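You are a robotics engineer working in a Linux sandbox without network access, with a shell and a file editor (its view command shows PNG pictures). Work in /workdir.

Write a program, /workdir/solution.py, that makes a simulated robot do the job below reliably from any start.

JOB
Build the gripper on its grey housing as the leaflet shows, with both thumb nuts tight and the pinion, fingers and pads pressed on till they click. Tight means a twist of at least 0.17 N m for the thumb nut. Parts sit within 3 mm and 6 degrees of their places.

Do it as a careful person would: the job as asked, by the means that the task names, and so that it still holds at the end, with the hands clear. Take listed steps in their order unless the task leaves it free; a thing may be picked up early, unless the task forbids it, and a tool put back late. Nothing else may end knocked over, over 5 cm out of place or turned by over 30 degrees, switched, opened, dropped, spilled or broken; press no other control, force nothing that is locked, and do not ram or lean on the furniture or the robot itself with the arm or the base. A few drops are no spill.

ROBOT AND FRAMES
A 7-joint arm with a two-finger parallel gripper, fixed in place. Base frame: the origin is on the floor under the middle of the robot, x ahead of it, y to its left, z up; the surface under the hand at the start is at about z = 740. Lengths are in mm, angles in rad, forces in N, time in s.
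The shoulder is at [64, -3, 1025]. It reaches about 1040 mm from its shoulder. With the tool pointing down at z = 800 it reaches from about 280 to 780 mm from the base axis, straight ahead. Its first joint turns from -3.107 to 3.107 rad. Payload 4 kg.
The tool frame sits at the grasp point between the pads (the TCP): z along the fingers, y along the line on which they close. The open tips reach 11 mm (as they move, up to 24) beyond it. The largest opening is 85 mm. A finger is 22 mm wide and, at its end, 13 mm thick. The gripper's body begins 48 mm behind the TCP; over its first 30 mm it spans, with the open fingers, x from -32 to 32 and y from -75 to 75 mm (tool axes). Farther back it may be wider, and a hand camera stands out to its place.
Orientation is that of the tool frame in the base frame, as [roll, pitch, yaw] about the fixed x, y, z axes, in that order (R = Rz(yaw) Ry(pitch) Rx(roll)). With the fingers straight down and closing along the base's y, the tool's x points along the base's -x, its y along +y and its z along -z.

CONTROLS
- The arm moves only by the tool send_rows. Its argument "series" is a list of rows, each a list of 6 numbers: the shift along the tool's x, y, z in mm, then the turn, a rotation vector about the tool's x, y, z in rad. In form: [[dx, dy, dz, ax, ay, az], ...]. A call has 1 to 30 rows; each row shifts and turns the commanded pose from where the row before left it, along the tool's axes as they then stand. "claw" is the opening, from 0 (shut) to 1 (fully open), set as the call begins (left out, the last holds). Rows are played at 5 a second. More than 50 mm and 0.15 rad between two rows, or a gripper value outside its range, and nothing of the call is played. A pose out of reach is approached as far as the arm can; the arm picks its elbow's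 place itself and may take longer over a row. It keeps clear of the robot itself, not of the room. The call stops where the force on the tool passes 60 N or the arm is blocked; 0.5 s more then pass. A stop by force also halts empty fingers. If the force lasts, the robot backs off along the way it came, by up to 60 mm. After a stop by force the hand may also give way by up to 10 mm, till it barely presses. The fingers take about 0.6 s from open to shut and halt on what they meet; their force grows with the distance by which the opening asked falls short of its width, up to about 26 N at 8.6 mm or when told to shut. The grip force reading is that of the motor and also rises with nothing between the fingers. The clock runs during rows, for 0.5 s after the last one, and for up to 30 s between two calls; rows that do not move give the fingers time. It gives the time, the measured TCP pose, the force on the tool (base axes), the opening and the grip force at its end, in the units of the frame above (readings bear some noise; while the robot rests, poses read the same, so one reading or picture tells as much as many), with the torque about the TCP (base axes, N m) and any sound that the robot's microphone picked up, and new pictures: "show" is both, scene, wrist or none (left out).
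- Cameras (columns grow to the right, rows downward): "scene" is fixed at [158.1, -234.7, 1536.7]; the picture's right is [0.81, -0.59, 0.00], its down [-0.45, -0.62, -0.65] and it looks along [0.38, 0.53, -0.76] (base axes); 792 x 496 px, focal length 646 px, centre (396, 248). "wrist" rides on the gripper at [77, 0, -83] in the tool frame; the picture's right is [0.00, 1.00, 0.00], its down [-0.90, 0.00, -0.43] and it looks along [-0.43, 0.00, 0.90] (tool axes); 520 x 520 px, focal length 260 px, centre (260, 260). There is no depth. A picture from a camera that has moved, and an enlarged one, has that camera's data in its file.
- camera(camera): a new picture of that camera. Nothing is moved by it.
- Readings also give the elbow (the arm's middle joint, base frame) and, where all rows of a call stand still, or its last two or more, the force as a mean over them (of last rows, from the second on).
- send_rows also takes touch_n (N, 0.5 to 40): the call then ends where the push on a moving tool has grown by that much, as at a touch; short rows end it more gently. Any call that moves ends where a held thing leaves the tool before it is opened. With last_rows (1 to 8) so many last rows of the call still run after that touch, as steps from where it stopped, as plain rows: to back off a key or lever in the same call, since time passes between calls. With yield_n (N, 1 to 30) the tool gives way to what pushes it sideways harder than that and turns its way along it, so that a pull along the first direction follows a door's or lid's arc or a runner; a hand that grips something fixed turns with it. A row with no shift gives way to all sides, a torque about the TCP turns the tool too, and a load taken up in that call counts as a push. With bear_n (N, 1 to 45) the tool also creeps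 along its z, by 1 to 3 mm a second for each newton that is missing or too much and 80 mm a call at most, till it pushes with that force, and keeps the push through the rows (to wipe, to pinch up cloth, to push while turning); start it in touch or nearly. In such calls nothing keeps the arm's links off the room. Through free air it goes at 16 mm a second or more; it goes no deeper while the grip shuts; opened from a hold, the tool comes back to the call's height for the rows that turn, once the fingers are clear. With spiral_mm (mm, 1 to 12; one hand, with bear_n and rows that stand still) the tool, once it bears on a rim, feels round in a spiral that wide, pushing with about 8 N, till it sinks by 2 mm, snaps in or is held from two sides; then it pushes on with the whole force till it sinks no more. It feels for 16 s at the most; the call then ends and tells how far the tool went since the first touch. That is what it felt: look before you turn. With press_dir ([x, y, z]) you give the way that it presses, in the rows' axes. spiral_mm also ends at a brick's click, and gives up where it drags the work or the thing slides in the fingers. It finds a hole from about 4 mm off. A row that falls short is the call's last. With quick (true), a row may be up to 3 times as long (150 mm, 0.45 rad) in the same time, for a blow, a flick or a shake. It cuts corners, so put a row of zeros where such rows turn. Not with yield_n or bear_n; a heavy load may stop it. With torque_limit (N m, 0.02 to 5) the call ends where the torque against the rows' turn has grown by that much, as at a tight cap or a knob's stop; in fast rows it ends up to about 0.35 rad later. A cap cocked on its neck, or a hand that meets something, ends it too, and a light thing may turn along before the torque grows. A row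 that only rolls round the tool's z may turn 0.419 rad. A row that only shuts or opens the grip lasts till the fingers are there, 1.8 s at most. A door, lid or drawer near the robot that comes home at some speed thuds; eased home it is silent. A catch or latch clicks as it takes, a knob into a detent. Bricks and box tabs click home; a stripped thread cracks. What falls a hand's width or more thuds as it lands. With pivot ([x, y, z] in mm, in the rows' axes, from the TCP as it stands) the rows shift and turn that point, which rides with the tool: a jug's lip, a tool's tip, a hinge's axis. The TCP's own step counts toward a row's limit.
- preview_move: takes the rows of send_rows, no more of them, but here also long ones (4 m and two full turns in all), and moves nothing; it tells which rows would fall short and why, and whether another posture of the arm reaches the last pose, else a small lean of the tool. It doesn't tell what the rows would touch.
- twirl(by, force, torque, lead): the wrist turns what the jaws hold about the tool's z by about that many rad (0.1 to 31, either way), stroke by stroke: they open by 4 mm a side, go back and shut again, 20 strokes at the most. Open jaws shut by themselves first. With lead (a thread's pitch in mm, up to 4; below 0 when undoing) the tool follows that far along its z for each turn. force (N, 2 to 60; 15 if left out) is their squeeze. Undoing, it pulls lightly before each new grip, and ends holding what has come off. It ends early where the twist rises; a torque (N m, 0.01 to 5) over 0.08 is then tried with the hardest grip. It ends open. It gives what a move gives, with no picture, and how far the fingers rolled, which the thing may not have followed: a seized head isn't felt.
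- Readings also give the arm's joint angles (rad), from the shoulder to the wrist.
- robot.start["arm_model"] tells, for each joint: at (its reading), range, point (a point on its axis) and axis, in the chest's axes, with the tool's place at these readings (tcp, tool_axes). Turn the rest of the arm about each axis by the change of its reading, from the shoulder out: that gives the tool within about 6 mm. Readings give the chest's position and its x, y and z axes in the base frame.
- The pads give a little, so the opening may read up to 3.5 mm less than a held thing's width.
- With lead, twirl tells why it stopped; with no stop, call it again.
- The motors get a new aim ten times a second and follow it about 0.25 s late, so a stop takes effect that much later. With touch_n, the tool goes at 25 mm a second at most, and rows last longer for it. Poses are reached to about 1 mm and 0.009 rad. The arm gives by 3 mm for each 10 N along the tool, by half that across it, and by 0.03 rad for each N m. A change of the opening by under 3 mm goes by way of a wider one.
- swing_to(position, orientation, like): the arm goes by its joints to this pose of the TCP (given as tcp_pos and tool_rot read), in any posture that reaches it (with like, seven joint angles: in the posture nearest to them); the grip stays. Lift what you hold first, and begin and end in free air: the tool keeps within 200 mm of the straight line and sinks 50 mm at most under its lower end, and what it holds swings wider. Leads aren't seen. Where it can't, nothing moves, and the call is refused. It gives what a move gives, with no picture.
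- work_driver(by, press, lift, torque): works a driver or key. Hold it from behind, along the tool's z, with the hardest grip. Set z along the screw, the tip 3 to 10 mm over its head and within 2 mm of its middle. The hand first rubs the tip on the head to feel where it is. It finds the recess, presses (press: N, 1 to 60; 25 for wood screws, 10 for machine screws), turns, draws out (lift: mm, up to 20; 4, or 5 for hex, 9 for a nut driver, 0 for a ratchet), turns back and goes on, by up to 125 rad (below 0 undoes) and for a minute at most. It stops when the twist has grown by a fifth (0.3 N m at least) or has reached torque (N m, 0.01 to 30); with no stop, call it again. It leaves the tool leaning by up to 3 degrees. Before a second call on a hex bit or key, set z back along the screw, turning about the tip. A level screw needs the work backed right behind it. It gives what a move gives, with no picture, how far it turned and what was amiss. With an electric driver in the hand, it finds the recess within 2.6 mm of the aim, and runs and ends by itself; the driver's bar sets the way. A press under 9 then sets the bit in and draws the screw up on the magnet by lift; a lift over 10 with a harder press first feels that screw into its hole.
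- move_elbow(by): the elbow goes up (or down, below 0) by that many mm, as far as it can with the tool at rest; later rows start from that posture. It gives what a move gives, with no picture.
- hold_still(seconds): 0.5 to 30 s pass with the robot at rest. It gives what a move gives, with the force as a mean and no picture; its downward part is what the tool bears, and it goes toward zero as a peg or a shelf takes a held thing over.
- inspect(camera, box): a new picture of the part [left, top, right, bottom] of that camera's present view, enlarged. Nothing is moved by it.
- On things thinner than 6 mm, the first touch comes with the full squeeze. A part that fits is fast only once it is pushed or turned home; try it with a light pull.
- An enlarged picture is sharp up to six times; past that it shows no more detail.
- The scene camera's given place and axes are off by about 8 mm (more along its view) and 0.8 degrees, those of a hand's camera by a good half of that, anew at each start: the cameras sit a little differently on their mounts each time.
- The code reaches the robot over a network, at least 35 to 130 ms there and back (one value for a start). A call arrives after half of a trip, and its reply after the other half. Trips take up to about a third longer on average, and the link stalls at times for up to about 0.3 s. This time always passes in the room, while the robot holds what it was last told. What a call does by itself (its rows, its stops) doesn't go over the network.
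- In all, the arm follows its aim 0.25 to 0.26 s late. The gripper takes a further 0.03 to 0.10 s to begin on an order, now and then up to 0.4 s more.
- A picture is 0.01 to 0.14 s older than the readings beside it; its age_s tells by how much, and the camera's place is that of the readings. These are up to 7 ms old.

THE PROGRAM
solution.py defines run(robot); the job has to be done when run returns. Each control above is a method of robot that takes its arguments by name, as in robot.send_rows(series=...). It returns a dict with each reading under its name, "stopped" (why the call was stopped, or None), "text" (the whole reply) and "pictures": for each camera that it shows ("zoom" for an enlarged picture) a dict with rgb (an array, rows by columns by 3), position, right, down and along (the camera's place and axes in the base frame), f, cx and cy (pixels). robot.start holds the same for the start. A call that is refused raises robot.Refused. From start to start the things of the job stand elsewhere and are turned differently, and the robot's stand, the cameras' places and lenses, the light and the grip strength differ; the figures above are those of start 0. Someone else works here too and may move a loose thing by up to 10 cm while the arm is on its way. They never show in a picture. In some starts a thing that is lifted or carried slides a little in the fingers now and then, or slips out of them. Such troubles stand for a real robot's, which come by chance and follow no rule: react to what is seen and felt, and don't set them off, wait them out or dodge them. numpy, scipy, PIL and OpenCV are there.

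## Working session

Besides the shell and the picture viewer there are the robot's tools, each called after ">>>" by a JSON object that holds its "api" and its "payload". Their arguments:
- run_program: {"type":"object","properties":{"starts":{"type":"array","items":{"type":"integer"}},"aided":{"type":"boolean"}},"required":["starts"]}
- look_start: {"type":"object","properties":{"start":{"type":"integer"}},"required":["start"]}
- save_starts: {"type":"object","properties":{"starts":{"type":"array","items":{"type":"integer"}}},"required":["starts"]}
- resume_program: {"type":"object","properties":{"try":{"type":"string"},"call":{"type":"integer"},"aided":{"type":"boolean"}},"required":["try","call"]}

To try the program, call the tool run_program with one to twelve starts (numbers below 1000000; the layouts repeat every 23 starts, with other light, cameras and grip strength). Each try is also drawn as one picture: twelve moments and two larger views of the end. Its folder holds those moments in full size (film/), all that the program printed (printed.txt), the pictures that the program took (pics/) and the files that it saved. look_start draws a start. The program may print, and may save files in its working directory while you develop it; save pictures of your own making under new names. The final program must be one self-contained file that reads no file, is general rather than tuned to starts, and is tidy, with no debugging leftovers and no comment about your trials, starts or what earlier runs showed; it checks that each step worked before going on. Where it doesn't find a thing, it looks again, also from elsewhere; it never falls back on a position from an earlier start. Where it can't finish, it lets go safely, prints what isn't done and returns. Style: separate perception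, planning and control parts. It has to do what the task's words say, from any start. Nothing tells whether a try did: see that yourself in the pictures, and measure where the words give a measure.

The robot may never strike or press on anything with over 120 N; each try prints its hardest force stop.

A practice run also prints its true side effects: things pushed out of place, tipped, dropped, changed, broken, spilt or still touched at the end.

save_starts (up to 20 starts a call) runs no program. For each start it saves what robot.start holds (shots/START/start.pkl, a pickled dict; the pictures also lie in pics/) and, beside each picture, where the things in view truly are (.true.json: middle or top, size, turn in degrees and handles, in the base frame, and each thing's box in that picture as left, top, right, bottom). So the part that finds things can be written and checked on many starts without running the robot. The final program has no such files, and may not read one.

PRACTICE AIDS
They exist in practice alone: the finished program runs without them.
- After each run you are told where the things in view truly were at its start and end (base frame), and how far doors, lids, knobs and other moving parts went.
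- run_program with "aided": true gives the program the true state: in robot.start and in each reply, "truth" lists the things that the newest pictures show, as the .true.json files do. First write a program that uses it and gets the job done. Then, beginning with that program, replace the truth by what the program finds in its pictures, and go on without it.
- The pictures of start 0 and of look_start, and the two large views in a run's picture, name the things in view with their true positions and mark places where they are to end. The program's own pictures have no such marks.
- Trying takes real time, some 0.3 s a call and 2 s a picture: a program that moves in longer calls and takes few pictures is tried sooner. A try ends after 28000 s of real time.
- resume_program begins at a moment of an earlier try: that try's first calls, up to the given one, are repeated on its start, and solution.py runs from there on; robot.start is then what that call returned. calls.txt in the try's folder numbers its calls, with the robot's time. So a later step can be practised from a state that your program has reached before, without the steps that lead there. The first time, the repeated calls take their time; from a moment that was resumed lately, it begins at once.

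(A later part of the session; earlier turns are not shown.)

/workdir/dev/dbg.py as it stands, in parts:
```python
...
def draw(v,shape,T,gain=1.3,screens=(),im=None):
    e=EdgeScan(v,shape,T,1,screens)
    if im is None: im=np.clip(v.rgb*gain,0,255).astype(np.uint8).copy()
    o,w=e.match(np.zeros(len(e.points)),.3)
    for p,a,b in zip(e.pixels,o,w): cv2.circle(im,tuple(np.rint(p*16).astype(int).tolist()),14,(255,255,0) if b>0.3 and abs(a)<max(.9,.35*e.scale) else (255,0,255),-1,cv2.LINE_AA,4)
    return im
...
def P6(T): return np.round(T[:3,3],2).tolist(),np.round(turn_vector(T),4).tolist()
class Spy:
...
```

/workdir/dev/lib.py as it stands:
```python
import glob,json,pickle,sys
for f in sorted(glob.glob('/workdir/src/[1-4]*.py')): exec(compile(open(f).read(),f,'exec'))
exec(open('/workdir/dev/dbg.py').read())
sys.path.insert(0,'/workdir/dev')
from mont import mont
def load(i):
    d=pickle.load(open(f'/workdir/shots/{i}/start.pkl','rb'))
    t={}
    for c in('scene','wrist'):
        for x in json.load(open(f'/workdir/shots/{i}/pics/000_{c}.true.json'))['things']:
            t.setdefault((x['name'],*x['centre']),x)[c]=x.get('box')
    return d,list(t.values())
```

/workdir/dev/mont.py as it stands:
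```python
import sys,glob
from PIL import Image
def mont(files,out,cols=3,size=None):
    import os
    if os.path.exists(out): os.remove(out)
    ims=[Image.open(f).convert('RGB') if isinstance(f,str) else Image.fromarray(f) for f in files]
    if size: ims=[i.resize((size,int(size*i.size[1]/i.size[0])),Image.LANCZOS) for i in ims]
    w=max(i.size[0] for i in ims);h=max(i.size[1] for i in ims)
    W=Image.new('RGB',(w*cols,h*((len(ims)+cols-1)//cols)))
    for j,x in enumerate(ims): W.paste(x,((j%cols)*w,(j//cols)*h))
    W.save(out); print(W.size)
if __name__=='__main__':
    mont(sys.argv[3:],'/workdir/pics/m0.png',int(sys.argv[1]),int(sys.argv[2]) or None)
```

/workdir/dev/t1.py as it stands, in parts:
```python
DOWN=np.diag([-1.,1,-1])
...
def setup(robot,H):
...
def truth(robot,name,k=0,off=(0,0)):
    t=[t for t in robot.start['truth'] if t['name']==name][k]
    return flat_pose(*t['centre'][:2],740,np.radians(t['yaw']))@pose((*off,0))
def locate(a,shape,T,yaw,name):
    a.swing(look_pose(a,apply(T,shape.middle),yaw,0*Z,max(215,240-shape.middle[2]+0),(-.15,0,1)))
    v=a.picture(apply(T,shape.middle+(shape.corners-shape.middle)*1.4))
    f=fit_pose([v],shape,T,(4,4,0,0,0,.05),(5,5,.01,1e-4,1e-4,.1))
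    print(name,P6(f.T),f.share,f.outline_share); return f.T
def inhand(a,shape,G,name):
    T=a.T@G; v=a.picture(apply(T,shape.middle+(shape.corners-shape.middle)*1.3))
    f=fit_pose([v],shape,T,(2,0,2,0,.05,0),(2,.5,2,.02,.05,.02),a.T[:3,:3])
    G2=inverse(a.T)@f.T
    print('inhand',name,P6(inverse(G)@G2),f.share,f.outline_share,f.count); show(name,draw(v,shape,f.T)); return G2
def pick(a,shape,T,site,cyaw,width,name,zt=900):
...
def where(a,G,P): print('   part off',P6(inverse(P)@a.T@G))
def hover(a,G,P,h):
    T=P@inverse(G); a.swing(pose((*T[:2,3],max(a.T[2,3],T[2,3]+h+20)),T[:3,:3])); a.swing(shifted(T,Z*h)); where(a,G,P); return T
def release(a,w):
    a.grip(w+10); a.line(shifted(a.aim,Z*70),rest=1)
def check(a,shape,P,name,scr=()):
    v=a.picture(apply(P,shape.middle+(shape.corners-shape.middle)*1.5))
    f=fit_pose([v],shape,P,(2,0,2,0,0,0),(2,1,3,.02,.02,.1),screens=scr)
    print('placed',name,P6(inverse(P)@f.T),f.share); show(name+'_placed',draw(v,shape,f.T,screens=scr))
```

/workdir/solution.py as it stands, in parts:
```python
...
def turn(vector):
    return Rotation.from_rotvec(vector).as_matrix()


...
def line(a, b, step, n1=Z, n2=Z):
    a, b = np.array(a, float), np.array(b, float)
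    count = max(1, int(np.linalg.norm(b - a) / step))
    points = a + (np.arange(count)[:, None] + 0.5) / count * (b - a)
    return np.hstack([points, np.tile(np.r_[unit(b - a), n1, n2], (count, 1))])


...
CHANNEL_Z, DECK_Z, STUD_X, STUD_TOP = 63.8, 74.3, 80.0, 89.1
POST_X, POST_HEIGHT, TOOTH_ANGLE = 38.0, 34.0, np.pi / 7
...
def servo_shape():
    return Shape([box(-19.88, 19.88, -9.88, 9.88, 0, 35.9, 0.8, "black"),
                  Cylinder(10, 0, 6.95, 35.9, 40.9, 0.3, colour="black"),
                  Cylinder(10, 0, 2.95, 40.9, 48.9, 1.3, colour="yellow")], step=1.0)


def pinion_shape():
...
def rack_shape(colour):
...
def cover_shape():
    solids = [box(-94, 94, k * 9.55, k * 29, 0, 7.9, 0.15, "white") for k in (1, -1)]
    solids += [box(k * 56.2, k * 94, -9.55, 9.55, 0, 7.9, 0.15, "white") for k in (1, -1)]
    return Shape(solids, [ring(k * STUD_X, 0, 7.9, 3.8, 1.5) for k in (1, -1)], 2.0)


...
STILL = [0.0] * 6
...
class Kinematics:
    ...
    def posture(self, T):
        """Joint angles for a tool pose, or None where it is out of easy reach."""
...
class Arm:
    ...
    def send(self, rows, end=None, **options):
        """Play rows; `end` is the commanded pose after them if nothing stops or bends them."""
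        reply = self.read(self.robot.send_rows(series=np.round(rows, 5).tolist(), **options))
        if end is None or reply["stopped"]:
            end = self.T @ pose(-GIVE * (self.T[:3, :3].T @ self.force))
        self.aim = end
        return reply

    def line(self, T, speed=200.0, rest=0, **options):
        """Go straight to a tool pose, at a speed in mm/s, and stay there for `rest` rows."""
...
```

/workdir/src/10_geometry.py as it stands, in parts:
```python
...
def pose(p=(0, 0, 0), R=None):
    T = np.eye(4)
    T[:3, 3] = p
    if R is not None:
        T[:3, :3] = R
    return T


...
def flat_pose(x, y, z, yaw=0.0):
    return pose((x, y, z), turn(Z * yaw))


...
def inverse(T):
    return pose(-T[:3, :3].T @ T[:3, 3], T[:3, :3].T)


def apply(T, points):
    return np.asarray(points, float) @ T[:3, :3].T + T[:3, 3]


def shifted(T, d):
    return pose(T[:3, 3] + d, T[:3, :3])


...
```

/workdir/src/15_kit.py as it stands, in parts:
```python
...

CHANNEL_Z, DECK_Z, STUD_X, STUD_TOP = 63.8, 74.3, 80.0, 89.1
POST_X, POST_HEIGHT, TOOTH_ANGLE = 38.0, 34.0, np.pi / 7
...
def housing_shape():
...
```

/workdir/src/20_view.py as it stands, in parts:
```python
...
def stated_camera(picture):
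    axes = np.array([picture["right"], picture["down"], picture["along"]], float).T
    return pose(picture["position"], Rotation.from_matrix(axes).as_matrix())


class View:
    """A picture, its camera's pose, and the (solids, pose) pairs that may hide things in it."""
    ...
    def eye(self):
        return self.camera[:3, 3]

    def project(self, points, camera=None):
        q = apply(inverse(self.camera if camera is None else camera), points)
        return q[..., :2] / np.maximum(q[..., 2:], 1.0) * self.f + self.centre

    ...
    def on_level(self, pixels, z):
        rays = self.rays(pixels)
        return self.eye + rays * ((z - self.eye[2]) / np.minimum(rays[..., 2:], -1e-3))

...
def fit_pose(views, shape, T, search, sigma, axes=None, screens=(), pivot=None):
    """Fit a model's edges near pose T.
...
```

View /workdir/start0/pics/000_scene.png

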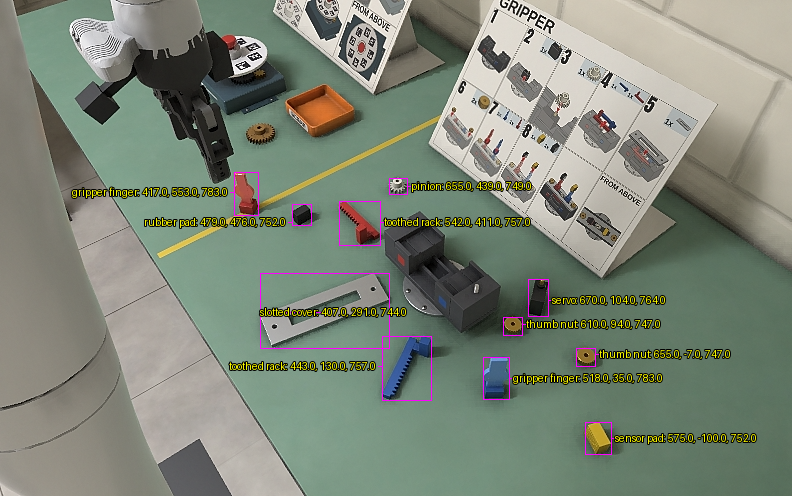

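```bash
cd /workdir; ls shots/17 shots/17/pics; cat shots/17/pics/000_scene.true.json | head -c 3500; python3 dev/mont.py 3 660 shots/{17,2,8,10,6,22}/pics/000_scene.png
```

```text
shots/17:
pics
start.pkl

shots/17/pics:
000_scene.json
000_scene.png
000_scene.true.json
000_wrist.json
000_wrist.png
000_wrist.true.json
{"time_s": 0.0, "things": [{"name": "servo", "centre": [403.0, 338.0, 764.0], "size": [40.0, 20.0, 49.0], "yaw": -83.0, "tilt": 0, "foot_top_z": [740.0, 789.0], "box": [393, 338, 407, 370]}, {"name": "slotted cover", "centre": [681.0, 214.0, 744.0], "size": [188.0, 58.0, 8.0], "yaw": 98.0, "tilt": 0, "foot_top_z": [740.0, 748.0], "box": [254, 242, 305, 318]}, {"name": "toothed rack", "centre": [544.0, 413.0, 757.0], "size": [100.0, 36.0, 34.0], "yaw": 98.0, "tilt": 0, "foot_top_z": [740.0, 774.0], "box": [294, 346, 326, 401]}, {"name": "toothed rack", "centre": [440.0, 27.0, 757.0], "size": [100.0, 36.0, 34.0], "yaw": 14.0, "tilt": 0, "foot_top_z": [740.0, 774.0], "box": [397, 227, 445, 243]}, {"name": "pinion", "centre": [542.0, 315.0, 749.0], "size": [32.0, 31.0, 18.0], "yaw": 157.0, "tilt": 0, "foot_top_z": [740.0, 758.0], "box": [321, 324, 339, 341]}, {"name": "gripper finger", "centre": [495.0, 192.0, 783.0], "size": [22.0, 34.0, 86.0], "yaw": 50.0, "tilt": 0, "foot_top_z": [740.0, 826.0], "box": [365, 257, 382, 296]}, {"name": "rubber pad", "centre": [415.0, 261.0, 752.0], "size": [16.0, 27.0, 24.0], "yaw": 117.0, "tilt": 0, "foot_top_z": [740.0, 764.0], "box": [396, 313, 413, 330]}, {"name": "thumb nut", "centre": [713.0, -111.0, 747.0], "size": [25.0, 24.0, 14.0], "yaw": -13.0, "tilt": 0, "foot_top_z": [740.0, 754.0], "box": [314, 166, 325, 176]}, {"name": "gripper finger", "centre": [676.0, 53.0, 783.0], "size": [22.0, 34.0, 86.0], "yaw": -50.0,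 "tilt": 0, "foot_top_z": [740.0, 826.0], "box": [301, 193, 318, 229]}, {"name": "sensor pad", "centre": [577.0, 7.0, 752.0], "size": [16.0, 31.0, 24.0], "yaw": 159.0, "tilt": 0, "foot_top_z": [740.0, 764.0], "box": [354, 206, 369, 218]}, {"name": "thumb nut", "centre": [534.0, -57.0, 747.0], "size": [25.0, 24.0, 14.0], "yaw": -168.0, "tilt": 0, "foot_top_z": [740.0, 754.0], "box": [382, 195, 394, 206]}]}(1980, 826)
```

View /workdir/pics/m0.png

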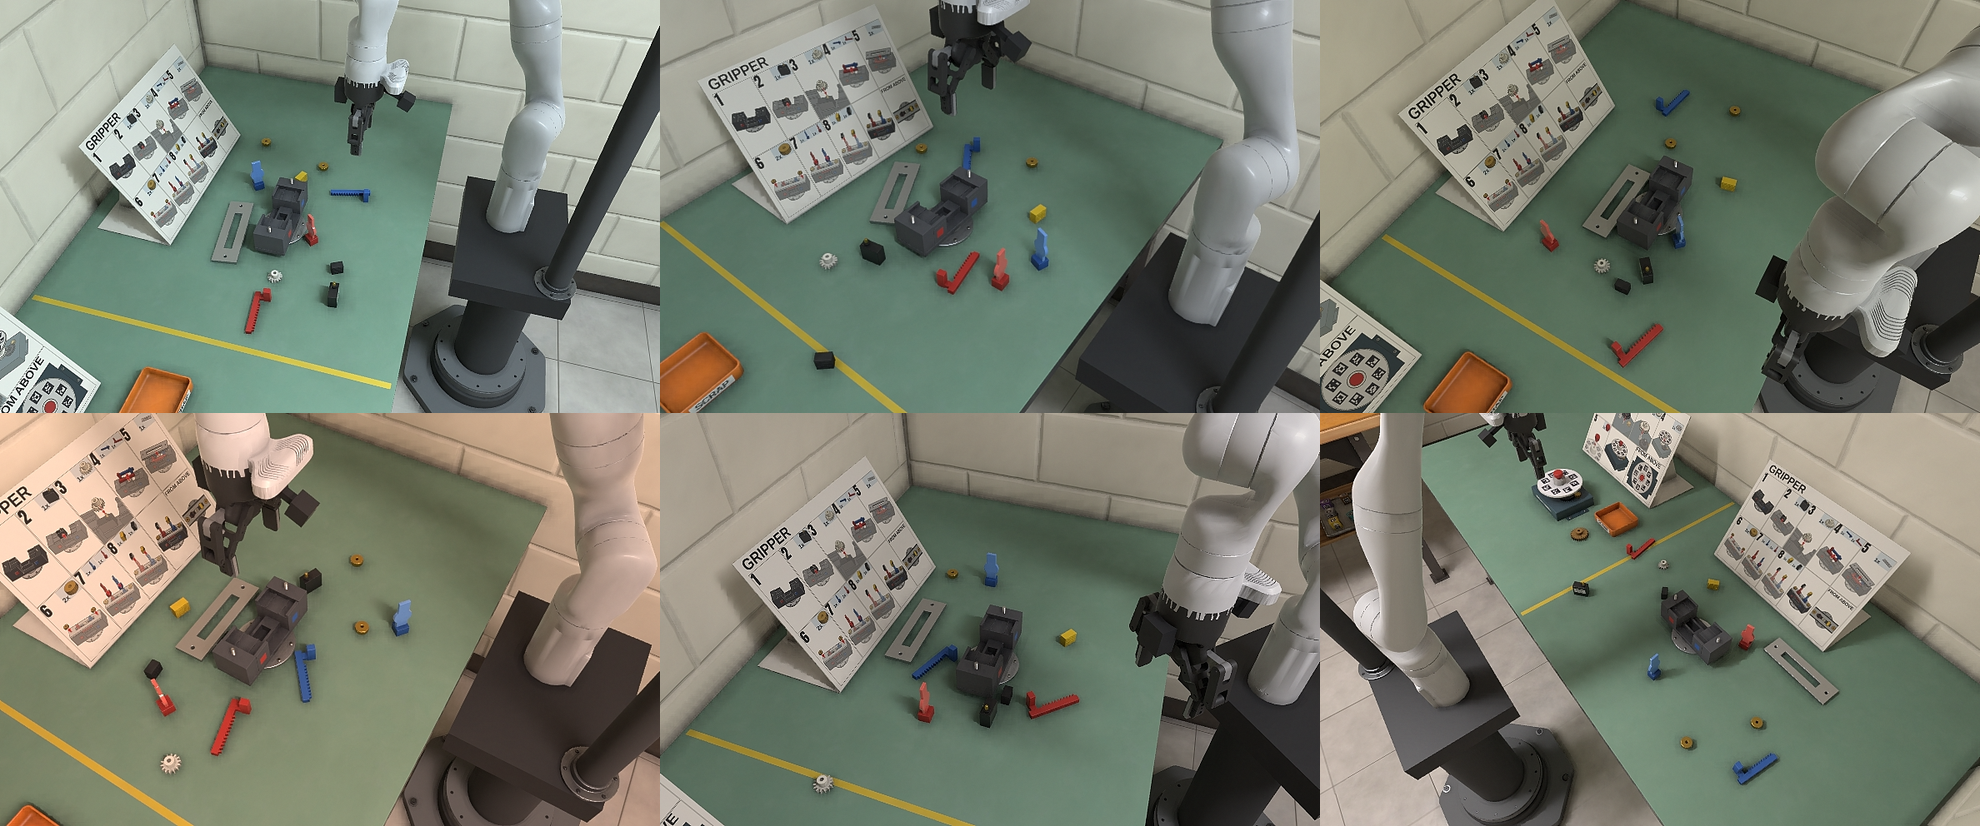

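```bash
cd /workdir; cat > src/30_find.py <<'EOF'


# ----------------------------------------------------------------------------
# Perception: finding things in wide pictures by their colour and silhouette
# ----------------------------------------------------------------------------

def ramp(value, low, high):
    return np.clip((value - low) / (high - low), 0, 1)


def paint(view, solids, T, mask, origin=(0, 0)):
    """Fill the solids' silhouettes into a mask whose first pixel is `origin` of the view."""
    for solid in solids:
        pixels = np.clip(view.project(apply(T, solid.corners)) - origin, -3000, 3000)
        cv2.fillConvexPoly(mask, cv2.convexHull(np.rint(pixels * 8).astype(np.int32)), 255,
                           cv2.LINE_AA, 3)
    return mask


class ColourMaps:
    """How well each pixel of a wide view matches each colour, judged against the bench's own."""

    def __init__(self, view, screens=()):
        self.view = view
        log = np.log(cv2.GaussianBlur(view.rgb.astype(np.float32), (0, 0), 0.7) + 6)
        tint = np.dstack([log[..., 0] - log[..., 1], log[..., 2] - log[..., 1], log.mean(2)])
        hidden = np.zeros(view.rgb.shape[:2], np.uint8)
        for solids, T in view.screens + list(screens):
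            paint(view, solids, T, hidden)
        self.open = (cv2.dilate(hidden, np.ones((5, 5), np.uint8)) == 0).astype(np.float32)
        green = (tint[..., 0] + tint[..., 1] < -0.2) & (tint[..., :2].max(2) < 0.1) \
            & (tint[..., 1] > -0.6) & (view.rgb[..., 1] > 60)
        bench = np.median(tint[green] if green.any() else tint.reshape(-1, 3), axis=0)
        red, blue, light = np.moveaxis(tint - bench.astype(np.float32), 2, 0)
        plain = ramp(red + 0.5 * blue, 0.09, 0.17) * ramp(red, 0.55, 0.42) \
            * ramp(blue, -0.16, -0.06) * ramp(blue - red, 0.3, 0.15)
        self.maps = {
            "bench": ramp(np.hypot(red + 0.5 * np.maximum(blue, 0), 0.7 * blue), 0.17, 0.09)
            * ramp(light, -1.0, -0.7),
            "red": ramp(red, 0.38, 0.58) * ramp(blue + 0.3 * red, -0.15, 0.0),
            "blue": ramp(blue - red, 0.2, 0.38) * ramp(blue, 0.12, 0.22),
            "yellow": ramp(blue, -0.15, -0.32) * ramp(red, 0.05, 0.15),
            "black": plain * ramp(light, -0.35, -0.6),
            "grey": plain * ramp(light, 0.1, -0.15),
            "white": plain * ramp(light, -0.8, -0.55)}

    def seeds(self, colour, size, height, wanted, count):
        """The bench places under the most distinct patches of a colour and about that size."""
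        view = self.view
        blur = 0.3 * size * view.f / (view.eye[2] - BENCH_Z) * abs(view.camera[2, 2])
        patch = self.maps[colour] * self.open
        peak = cv2.GaussianBlur(patch, (0, 0), blur) - cv2.GaussianBlur(patch, (0, 0), 2.5 * blur)
        window = np.ones((2 * int(blur) + 3,) * 2, np.uint8)
        rows, columns = np.nonzero((peak == cv2.dilate(peak, window)) & (peak > 0.05))
        order = np.argsort(-peak[rows, columns])
        places = view.on_level(np.c_[columns, rows][order], BENCH_Z + height)
        return [p for p in places if wanted(p)][:count]

    def match(self, shape, colour, T, reach):
        """The best score of the shape's silhouette within `reach` mm of T, and the pose there."""
        view, middle = self.view, apply(T, shape.middle)
        scale = view.f / apply(inverse(view.camera), middle)[2]
        rim, slack = int(np.clip(4 * scale, 2, 6)), int(reach * scale) + 1
        pixels = view.project(apply(T, shape.corners))
        origin = np.floor(pixels.min(0)).astype(int) - rim - 2
        size = np.ceil(pixels.max(0)).astype(int) + rim + 3 - origin
        if scale < 0 or size.max() > 2 * view.size.max():
            return 0.0, T
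        body = paint(view, shape.solids + shape.hidden, T, np.zeros(size[::-1], np.uint8), origin)
        body = ramp(body.astype(np.float32), 100, 255)
        halo = cv2.dilate(body, np.ones((2 * rim + 1,) * 2, np.uint8)) \
            - cv2.dilate(body, np.ones((3, 3), np.uint8))
        shift = np.c_[np.eye(2), slack - origin]
        seen, own, bench = (cv2.warpAffine(m, shift, tuple(map(int, size + 2 * slack)))
                            for m in (self.open, self.maps[colour], self.maps["bench"]))

        def mean(values, over):
            total, area = (cv2.matchTemplate(m, over, cv2.TM_CCORR) for m in (values * seen, seen))
            return total / np.maximum(area, 0.6 * over.sum())

        score = mean(own, body) - mean(0.9 * own + 0.4 * (1 - bench), halo)
        row, column = np.unravel_index(score.argmax(), score.shape)
        place = view.on_level(view.project(middle) + (column - slack, row - slack), middle[2])
        return float(score[row, column]), shifted(T, place - middle)

    def spot(self, shape, colour, rests, period, wanted, count=8):
        """Likely (score, pose) pairs of a thing that lies in one of its resting poses."""
        extent = np.sort(shape.high - shape.low)
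        radius = np.linalg.norm(extent[1:]) / 2
        yaws = np.linspace(0, period, int(period * min(radius, 50) / 6) + 1, endpoint=False)
        height = np.mean([apply(rest, shape.middle)[2] for rest in rests])
        found = []
        for seed in self.seeds(colour, extent[1], height, wanted, count):
            tries = [self.match(shape, colour, flat_pose(*seed[:2], BENCH_Z, yaw) @ rest, radius)
                     for rest in rests for yaw in yaws]
            best = max(tries, key=lambda t: t[0])[1]
            step, middle = period / len(yaws), pose(apply(best, shape.middle))
            tries = [self.match(shape, colour, middle @ flat_pose(0, 0, 0, k * step)
                                @ inverse(middle) @ best, 5) for k in (0, -0.5, -0.25, 0.25, 0.5)]
            found.append(max(tries, key=lambda t: t[0]))
        return sorted(found, key=lambda t: -t[0])


def upright(shape):
    """The resting pose of a part that stands as it is built in, its middle over the origin."""
    return pose(-shape.middle * (1, 1, 0))
EOF
sed -i 's/^CHANNEL_Z, DECK_Z, STUD_X/BENCH_Z = 740.0\nCHANNEL_Z, DECK_Z, STUD_X/' src/15_kit.py
cat > dev/th.py <<'EOF'
from lib import *
hs=housing_shape(); ims=[]; out={}
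for i in range(23):
    d,t=load(i); p=d['pictures']['scene']; v=View(p,stated_camera(p)); t0=time.time()
    cm=ColourMaps(v)
    f=cm.spot(hs,'grey',[np.eye(4)],np.pi,lambda p:250<np.hypot(*p[:2])<900 and p[0]>0,5)
    T=f[0][1]
    if apply(inverse(T),(0,0,740))[1]>0: T=T@flat_pose(0,0,0,np.pi)
    F=fit_pose([v],hs,T,(6,6,0,0,0,.08),(5,5,.01,1e-4,1e-4,.1))
    print(i,[round(a,2) for a,_ in f],P6(F.T),round(F.share,2),round(time.time()-t0,1)); out[i]=F.T
    c=v.project(apply(T,hs.middle)).astype(int); im=draw(v,hs,F.T)
    ims.append(im[max(0,c[1]-90):c[1]+90,max(0,c[0]-90):c[0]+90])
pickle.dump(out,open('/workdir/dev/H.pkl','wb'))
mont(ims,'/workdir/pics/m0.png',6,300)
EOF
cd dev; python3 th.py
```

```text
0 [0.83, 0.18, 0.02, -0.12, -0.14] ([561.78, 213.95, 740.0], [-0.0, -0.0, -1.5609]) 0.46 1.1
1 [0.67, 0.18, 0.04] ([505.3, 346.86, 740.0], [0.0, 0.0, -0.7794]) 0.39 0.8
2 [0.85, 0.28, 0.1, 0.03, -0.12] ([524.19, 110.41, 740.0], [-0.0, -0.0, -1.5684]) 0.67 1.1
3 [0.77, 0.17, 0.02, 0.0, -0.05] ([507.57, 265.33, 740.0], [0.0, 0.0, -1.5753]) 0.63 0.8
4 [0.78, 0.49, -0.06] ([567.61, 120.28, 740.0], [-0.0, -0.0, -1.5623]) 0.58 0.6
5 [0.93, 0.3, 0.16, 0.0, -0.13] ([511.9, 204.99, 740.0], [-0.0, -0.0, -1.5815]) 0.63 0.9
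6 [0.81, 0.29, 0.22, 0.18, -0.0] ([533.79, -279.68, 740.0], [0.0, 0.0, -2.3601]) 0.51 1.1
7 [0.92, 0.23, 0.18, 0.16, 0.14] ([582.76, -213.7, 740.0], [-0.0, -0.0, -2.3498]) 0.52 1.3
8 [0.7, 0.19, 0.19, 0.11, -0.05] ([510.79, 180.1, 740.0], [0.0, 0.0, -1.5753]) 0.48 1.1
9 [0.84, 0.23, 0.15, 0.05, 0.0] ([622.6, 154.83, 740.0], [-0.0, -0.0, -1.5678]) 0.66 0.8
10 [0.78, 0.23, 0.19, 0.18, 0.15] ([533.06, 207.58, 740.0], [-0.0, -0.0, -1.5656]) 0.51 0.9
11 [0.79, 0.78, 0.23, 0.04, 0.01] ([453.11, 419.7, 740.0], [0.0, 0.0, -0.7748]) 0.43 1.0
12 [0.76, 0.27, 0.17, 0.16, 0.14] ([530.87, -279.09, 740.0], [0.0, 0.0, -2.3565]) 0.56 0.8
13 [0.79, 0.35, 0.25, 0.13, 0.01] ([509.85, 273.88, 740.0], [0.0, 0.0, -1.5561]) 0.43 0.8
14 [0.84, 0.25, 0.19, 0.05, 0.0] ([515.8, 162.82, 740.0], [-0.0, -0.0, -1.5897]) 0.58 0.7
15 [0.93, 0.21, 0.18, 0.03, -0.1] ([535.38, 255.87, 740.0], [-0.0, -0.0, -1.5749]) 0.49 0.7
16 [0.73, 0.21, -0.01] ([239.04, -504.53, 740.0], [-0.0, -0.0, 3.131]) 0.42 0.7
17 [0.81, 0.33, 0.16, 0.16, -0.01] ([600.07, 162.54, 740.0], [-0.0, -0.0, -1.5618]) 0.56 0.8
18 [0.78, 0.78, 0.46, 0.44, 0.08] ([564.9, 29.09, 740.0], [-0.0, -0.0, -1.5805]) 0.54 0.8
19 [0.8, 0.18, 0.02, 0.0, 0.0] ([442.46, 424.04, 740.0], [0.0, 0.0, -0.7846]) 0.49 0.8
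20 [0.79, 0.26, 0.12, 0.05, -0.01] ([645.08, 162.74, 740.0], [-0.0, -0.0, -1.5587]) 0.58 0.9
21 [0.78, 0.06, 0.01] ([448.58, 381.58, 740.0], [-0.0, -0.0, -0.7873]) 0.5 0.7
22 [0.85, 0.29, 0.24, 0.15, 0.0] ([620.33, -224.07, 740.0], [0.0, -0.0, -1.5822]) 0.6 0.7
(1800, 1200)
```

View /workdir/pics/m0.png

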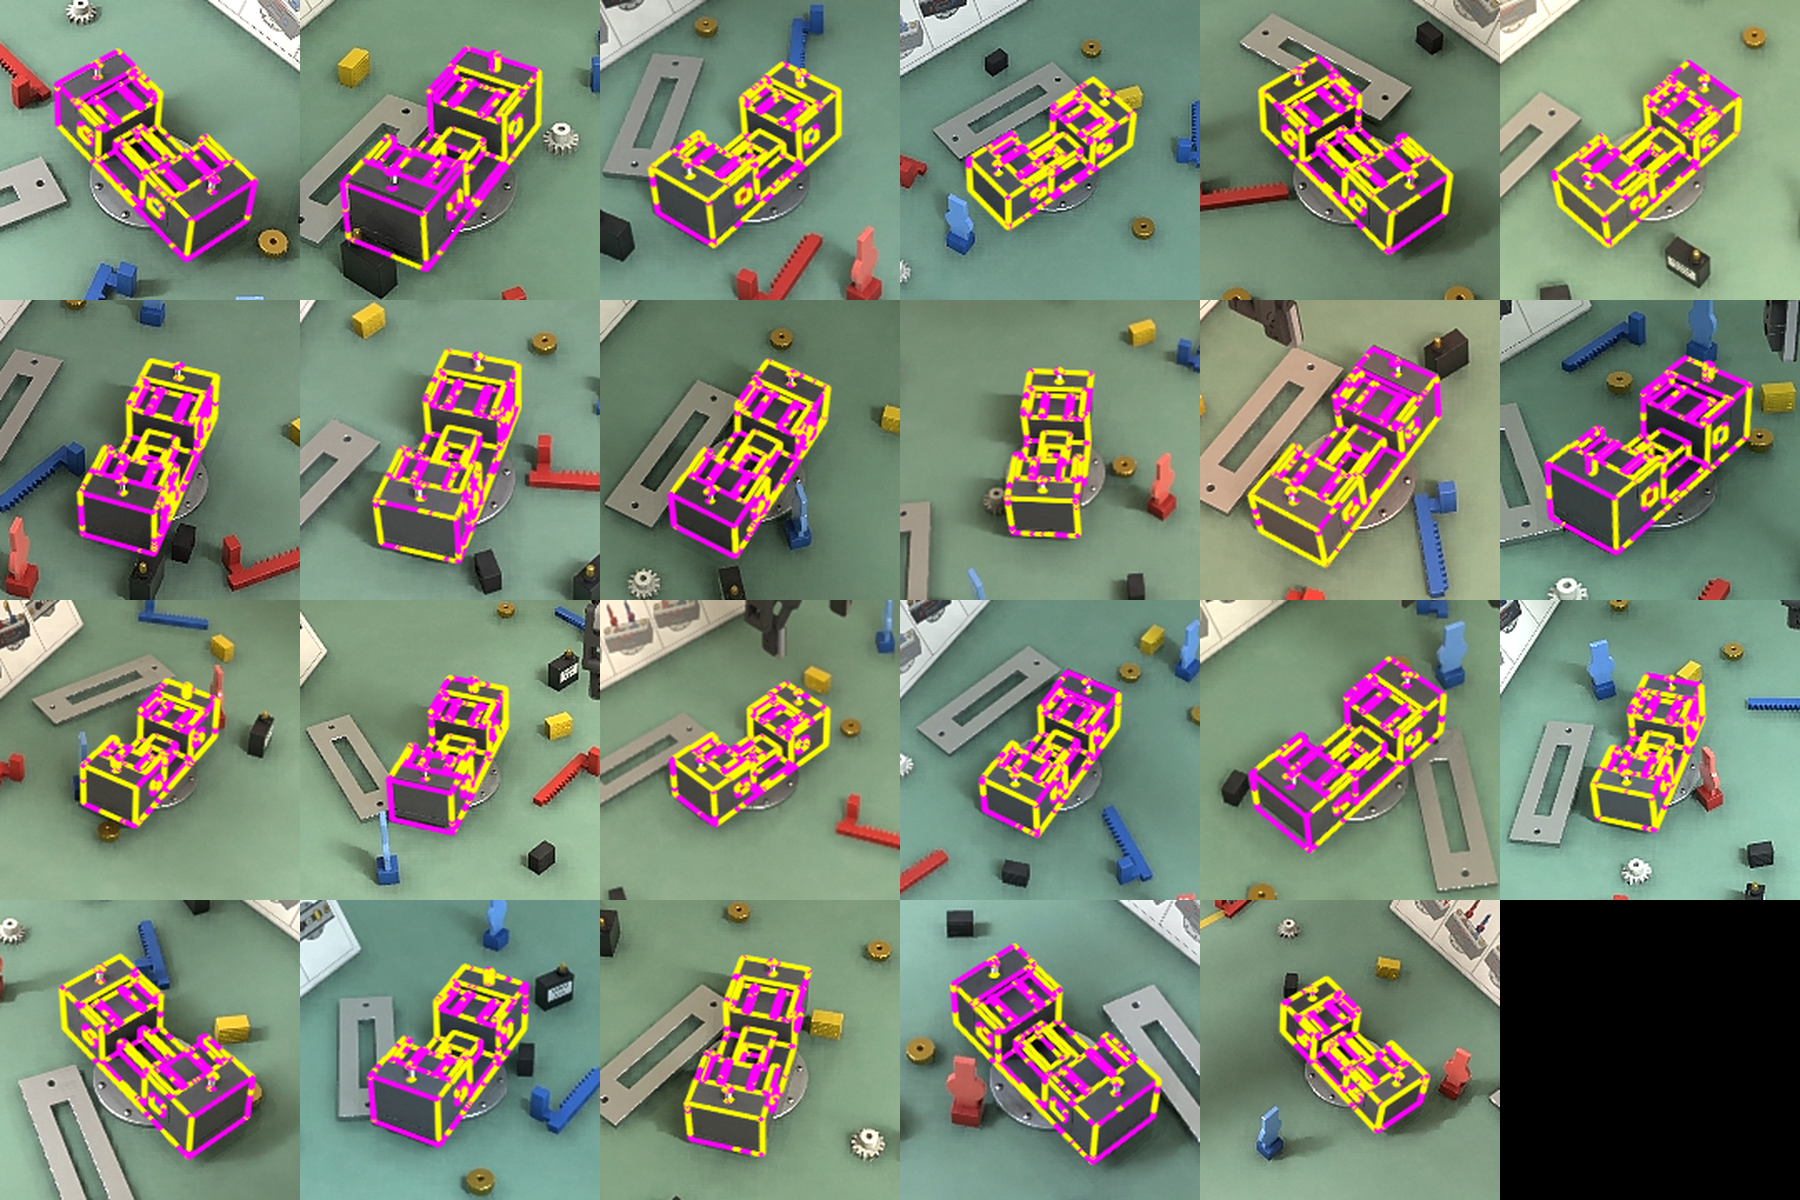

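```bash
cd /workdir; cat > dev/mk.sh <<'EOF'
#!/bin/bash
cd /workdir; cat src/1*.py src/20*.py src/30*.py src/40*.py dev/dbg.py dev/t1.py dev/$1 > solution.py; python3 -m py_compile solution.py
EOF
cat > dev/e3.py <<'EOF'
def findH(robot):
    hs=housing_shape(); p=robot.start['pictures']['scene']; v=View(p,stated_camera(p))
    T=ColourMaps(v).spot(hs,'grey',[np.eye(4)],np.pi,lambda p:250<np.hypot(*p[:2])<900 and p[0]>0,5)[0][1]
    if apply(inverse(T),(0,0,740))[1]>0: T=T@flat_pose(0,0,0,np.pi)
    return fit_pose([v],hs,T,(6,6,0,0,0,.08),(5,5,.01,1e-4,1e-4,.1)).T
def choose(a,T,Ps,site,cyaws):
    best=None
    for c in cyaws:
        g0=pose(np.array(site)+Z*23,turn(Z*c)@DOWN)
        for P in Ps:
            qs=[a.kinematics.posture(x@g0) for x in (T,P)]
            if any(q is None for q in qs): continue
            s=sum(q[6]**2 for q in qs)
            if best is None or s<best[0]: best=(s,c,P)
    return best[1:]
def sym(P,n): return [P@flat_pose(0,0,0,2*np.pi*i/n) for i in range(n)]
def press(a,G,P,forces):
    for n in forces:
        a.send([STILL]*10,bear_n=n); where(a,G,P)
def run(robot):
    robot=Spy(robot)
    a,H=setup(robot,findH(robot))
    print('STATE',a.mount.tolist(),H.tolist())
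    scr=[(housing_shape().solids,H)]
    s=servo_shape(); T=truth(robot,'servo')
    c,P=choose(a,T,[H@pose((-10,0,26))],(0,0,18),(0,np.pi))
    G=pick(a,s,T,(0,0,18),c,20,'servo'); T=hover(a,G,P,17)
    a.line(shifted(T,-Z*6),touch_n=6,rest=2); where(a,G,P)
    release(a,20); check(a,s,P,'servo',scr)
    s=pinion_shape(); T=truth(robot,'pinion')
    T=locate(a,s,T,3.14,'pin')
    c,P=choose(a,T,sym(H@flat_pose(0,0,66.9,0),14),(0,0,8.5),np.arange(14)*TOOTH_ANGLE)
    G=pick(a,s,T,(0,0,8.5),c,16,'pinion')
    T=hover(a,G,P,11)
    a.line(shifted(T,-Z*6),touch_n=5,rest=2); where(a,G,P)
    press(a,G,P,(10,18,26))
    a.line(a.T,rest=2); where(a,G,P)
    release(a,16); check(a,s,P,'pinion',scr)
    for k,(col,yaw) in ((1,('blue',np.pi)),(0,('red',0))):
        s=rack_shape(col); T=truth(robot,'toothed rack',k,(-38,10.5))
        c,P=choose(a,T,[H@flat_pose(0,0,0,yaw)@pose((-38,0,CHANNEL_Z))],(0,0,14),(np.pi/2,-np.pi/2))
        G=pick(a,s,T,(0,0,14),c,12,col); T=hover(a,G,P,14)
        a.line(shifted(T,-Z*6),touch_n=4,rest=2); where(a,G,P)
        press(a,G,P,(6,))
        inhand(a,s,G,col+'in')
        a.line(a.T,rest=2)
        release(a,12); check(a,s,P,col,scr)
    s=cover_shape(); T=truth(robot,'slotted cover')
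    c,P=choose(a,T,sym(H@pose((0,0,DECK_Z)),2),(0,0,1.5),(0,np.pi))
    G=pick(a,s,T,(0,0,1.5),c,58,'cover'); hover(a,G,P,28); G=inhand(a,s,G,'coverh'); T=hover(a,G,P,17)
    a.line(shifted(T,-Z*6),touch_n=4,rest=2); where(a,G,P)
    press(a,G,P,(6,))
    a.line(a.T,rest=2)
    release(a,58); check(a,s,P,'cover',scr)
EOF
dev/mk.sh e3.py
```

```text
(no output)
```

>>> {"api": "run_program", "payload": {"starts": [17], "aided": true}}

```text
start 17: the program ran to its end; ended at 182 s after 101 calls; force stops 0; side effects: none; picture: runs/010_start17/film.png
truly, at the start (base frame, mm): servo middle [403.0, 338.0, 764.0], turned -83.0 degrees; slotted cover middle [681.0, 214.0, 744.0], turned 98.0 degrees; toothed rack middle [544.0, 413.0, 757.0], turned 98.0 degrees; toothed rack middle [440.0, 27.0, 757.0], turned 14.0 degrees; pinion middle [542.0, 315.0, 749.0], turned 157.0 degrees; gripper finger middle [495.0, 192.0, 783.0], turned 50.0 degrees; rubber pad middle [415.0, 261.0, 752.0], turned 117.0 degrees; thumb nut middle [713.0, -111.0, 747.0], turned -13.0 degrees; gripper finger middle [676.0, 53.0, 783.0], turned -50.0 degrees; sensor pad middle [577.0, 7.0, 752.0], turned 159.0 degrees; thumb nut middle [534.0, -57.0, 747.0], turned -168.0 degrees
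truly, at the end (base frame, mm): servo middle [598.0, 180.0, 790.0], turned -90.0 degrees; slotted cover middle [655.0, 175.0, 752.0], turned 83.0 degrees; toothed rack middle [581.0, 171.0, 823.0], turned -85.0 degrees; toothed rack middle [658.0, 105.0, 757.0], turned 114.0 degrees; pinion middle [751.0, 85.0, 749.0], turned 58.0 degrees; gripper finger middle [495.0, 192.0, 783.0], turned 50.0 degrees; rubber pad middle [415.0, 261.0, 752.0], turned 117.0 degrees; thumb nut middle [713.0, -111.0, 747.0], turned -13.0 degrees; gripper finger middle [678.0, 47.0, 783.0], turned -67.0 degrees; sensor pad middle [577.0, 7.0, 752.0], turned 159.0 degrees; thumb nut middle [534.0, -57.0, 747.0], turned -168.0 degrees; leaflet middle [897.0, 81.0, 873.0], turned -91.0 degrees
11.9
   part off ([-0.53, 0.79, 6.01], [0.005, 0.003, 0.0018])
inhand redin ([0.43, -1.32, 0.95], [-0.0307, -0.0195, -0.0197]) 0.2620320855614973 0.35570469798657717 374
  #79 send_  t=152.4 p=[598.7, 208.0, 850.6] F=[-1.06, -0.54, 3.55] o=11.9
  #80 send_ {'claw': 0.25882352941176473} t=153.8 p=[598.5, 208.0, 850.5] F=[-0.02, 0.41, 0.15] o=22.3
  #81 send_  t=155.1 p=[599.6, 208.1, 921.4] F=[0.3, 0.3, 0.2] o=22.3
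placed red ([0.51, -1.0, 0.77], [0.0029, 0.0048, 0.0244]) 0.48238897396630936
  #83 swing  t=161.1 p=[681.4, 214.6, 900.1] F=[-0.2, 0.3, 0.9] o=22.3
  #84 send_ {'claw': 0.8470588235294118} t=162.3 p=[680.6, 214.2, 899.3] F=[0.13, 0.11, 0.08] o=72.6
  #85 swing  t=163.8 p=[681.6, 214.4, 790.7] F=[0.0, 0.0, -0.2] o=72.6
cover ([682.24, 214.47, 740.0], [0.0, 0.0, 1.7282]) 0.3853658536585366
  #87 send_ {'touch_n': 8} t=166.1 p=[682.5, 215.0, 760.7] F=[0.13, -0.16, -0.13] o=72.6
err ([0.48, 0.34, 0.32], [0.0004, 0.0, 0.0022])
  #88 send_ {'claw': 0.0} t=167.6 p=[682.6, 215.2, 761.2] F=[-0.12, 0.13, 1.31] o=57.6
  #89 send_  t=169.4 p=[682.7, 214.2, 899.0] F=[-0.18, -0.05, -1.07] o=57.6
inhand cover ([0.05, -0.75, -1.07], [0.0051, -0.0507, -0.0051]) 0.6061538461538462 0.544973544973545 325
  #91 swing  t=171.6 p=[597.7, 170.2, 899.7] F=[0.9, -0.3, -1.9] o=57.6
  #92 swing  t=172.6 p=[597.3, 169.5, 865.6] F=[-0.1, -0.2, -2.0] o=57.6
   part off ([-0.78, 0.3, 27.81], [-0.002, -0.0, 0.0053])
inhand coverh ([-0.22, -1.11, 1.23], [0.0059, -0.0217, -0.0038]) 0.6448598130841121 0.6864864864864865 321
  #94 swing  t=173.7 p=[596.8, 171.1, 873.4] F=[-0.2, 0.2, -2.1] o=57.6
  #95 swing  t=174.6 p=[597.2, 170.6, 860.3] F=[-2.5, -1.9, 9.1] o=57.6
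   part off ([-0.17, -0.83, 23.76], [-0.0011, -0.0077, 0.0026])
  #96 send_ {'touch_n': 4} t=175.6 p=[596.9, 170.3, 860.6] F=[-0.4, -0.1, 1.0] o=57.6 stopped in row 1: the force on the tool changed by as much as was asked; the commanded pose now lies on the row's line, as far along as the tool got
   part off ([-0.57, -0.52, 24.07], [-0.0011, -0.0027, -0.0004])
  #97 send_ {'bear_n': 6} t=178.2 p=[596.9, 170.7, 860.3] F=[-1.55, -0.93, 3.81] o=57.6
   part off ([-0.14, -0.53, 23.77], [-0.0011, -0.0037, 0.0036])
  #98 send_  t=179.4 p=[596.7, 170.7, 860.3] F=[-0.87, -0.6, 2.28] o=57.6
  #99 send_ {'claw': 0.8} t=180.8 p=[596.6, 170.7, 860.4] F=[-0.03, -0.12, -0.07] o=68.2
  #100 send_  t=182.0 p=[596.5, 170.1, 927.0] F=[-0.4, -0.1, -0.8] o=68.2
placed cover ([-0.29, -0.38, 0.56], [0.002, 0.008, 0.002]) 0.1724137931034483
```

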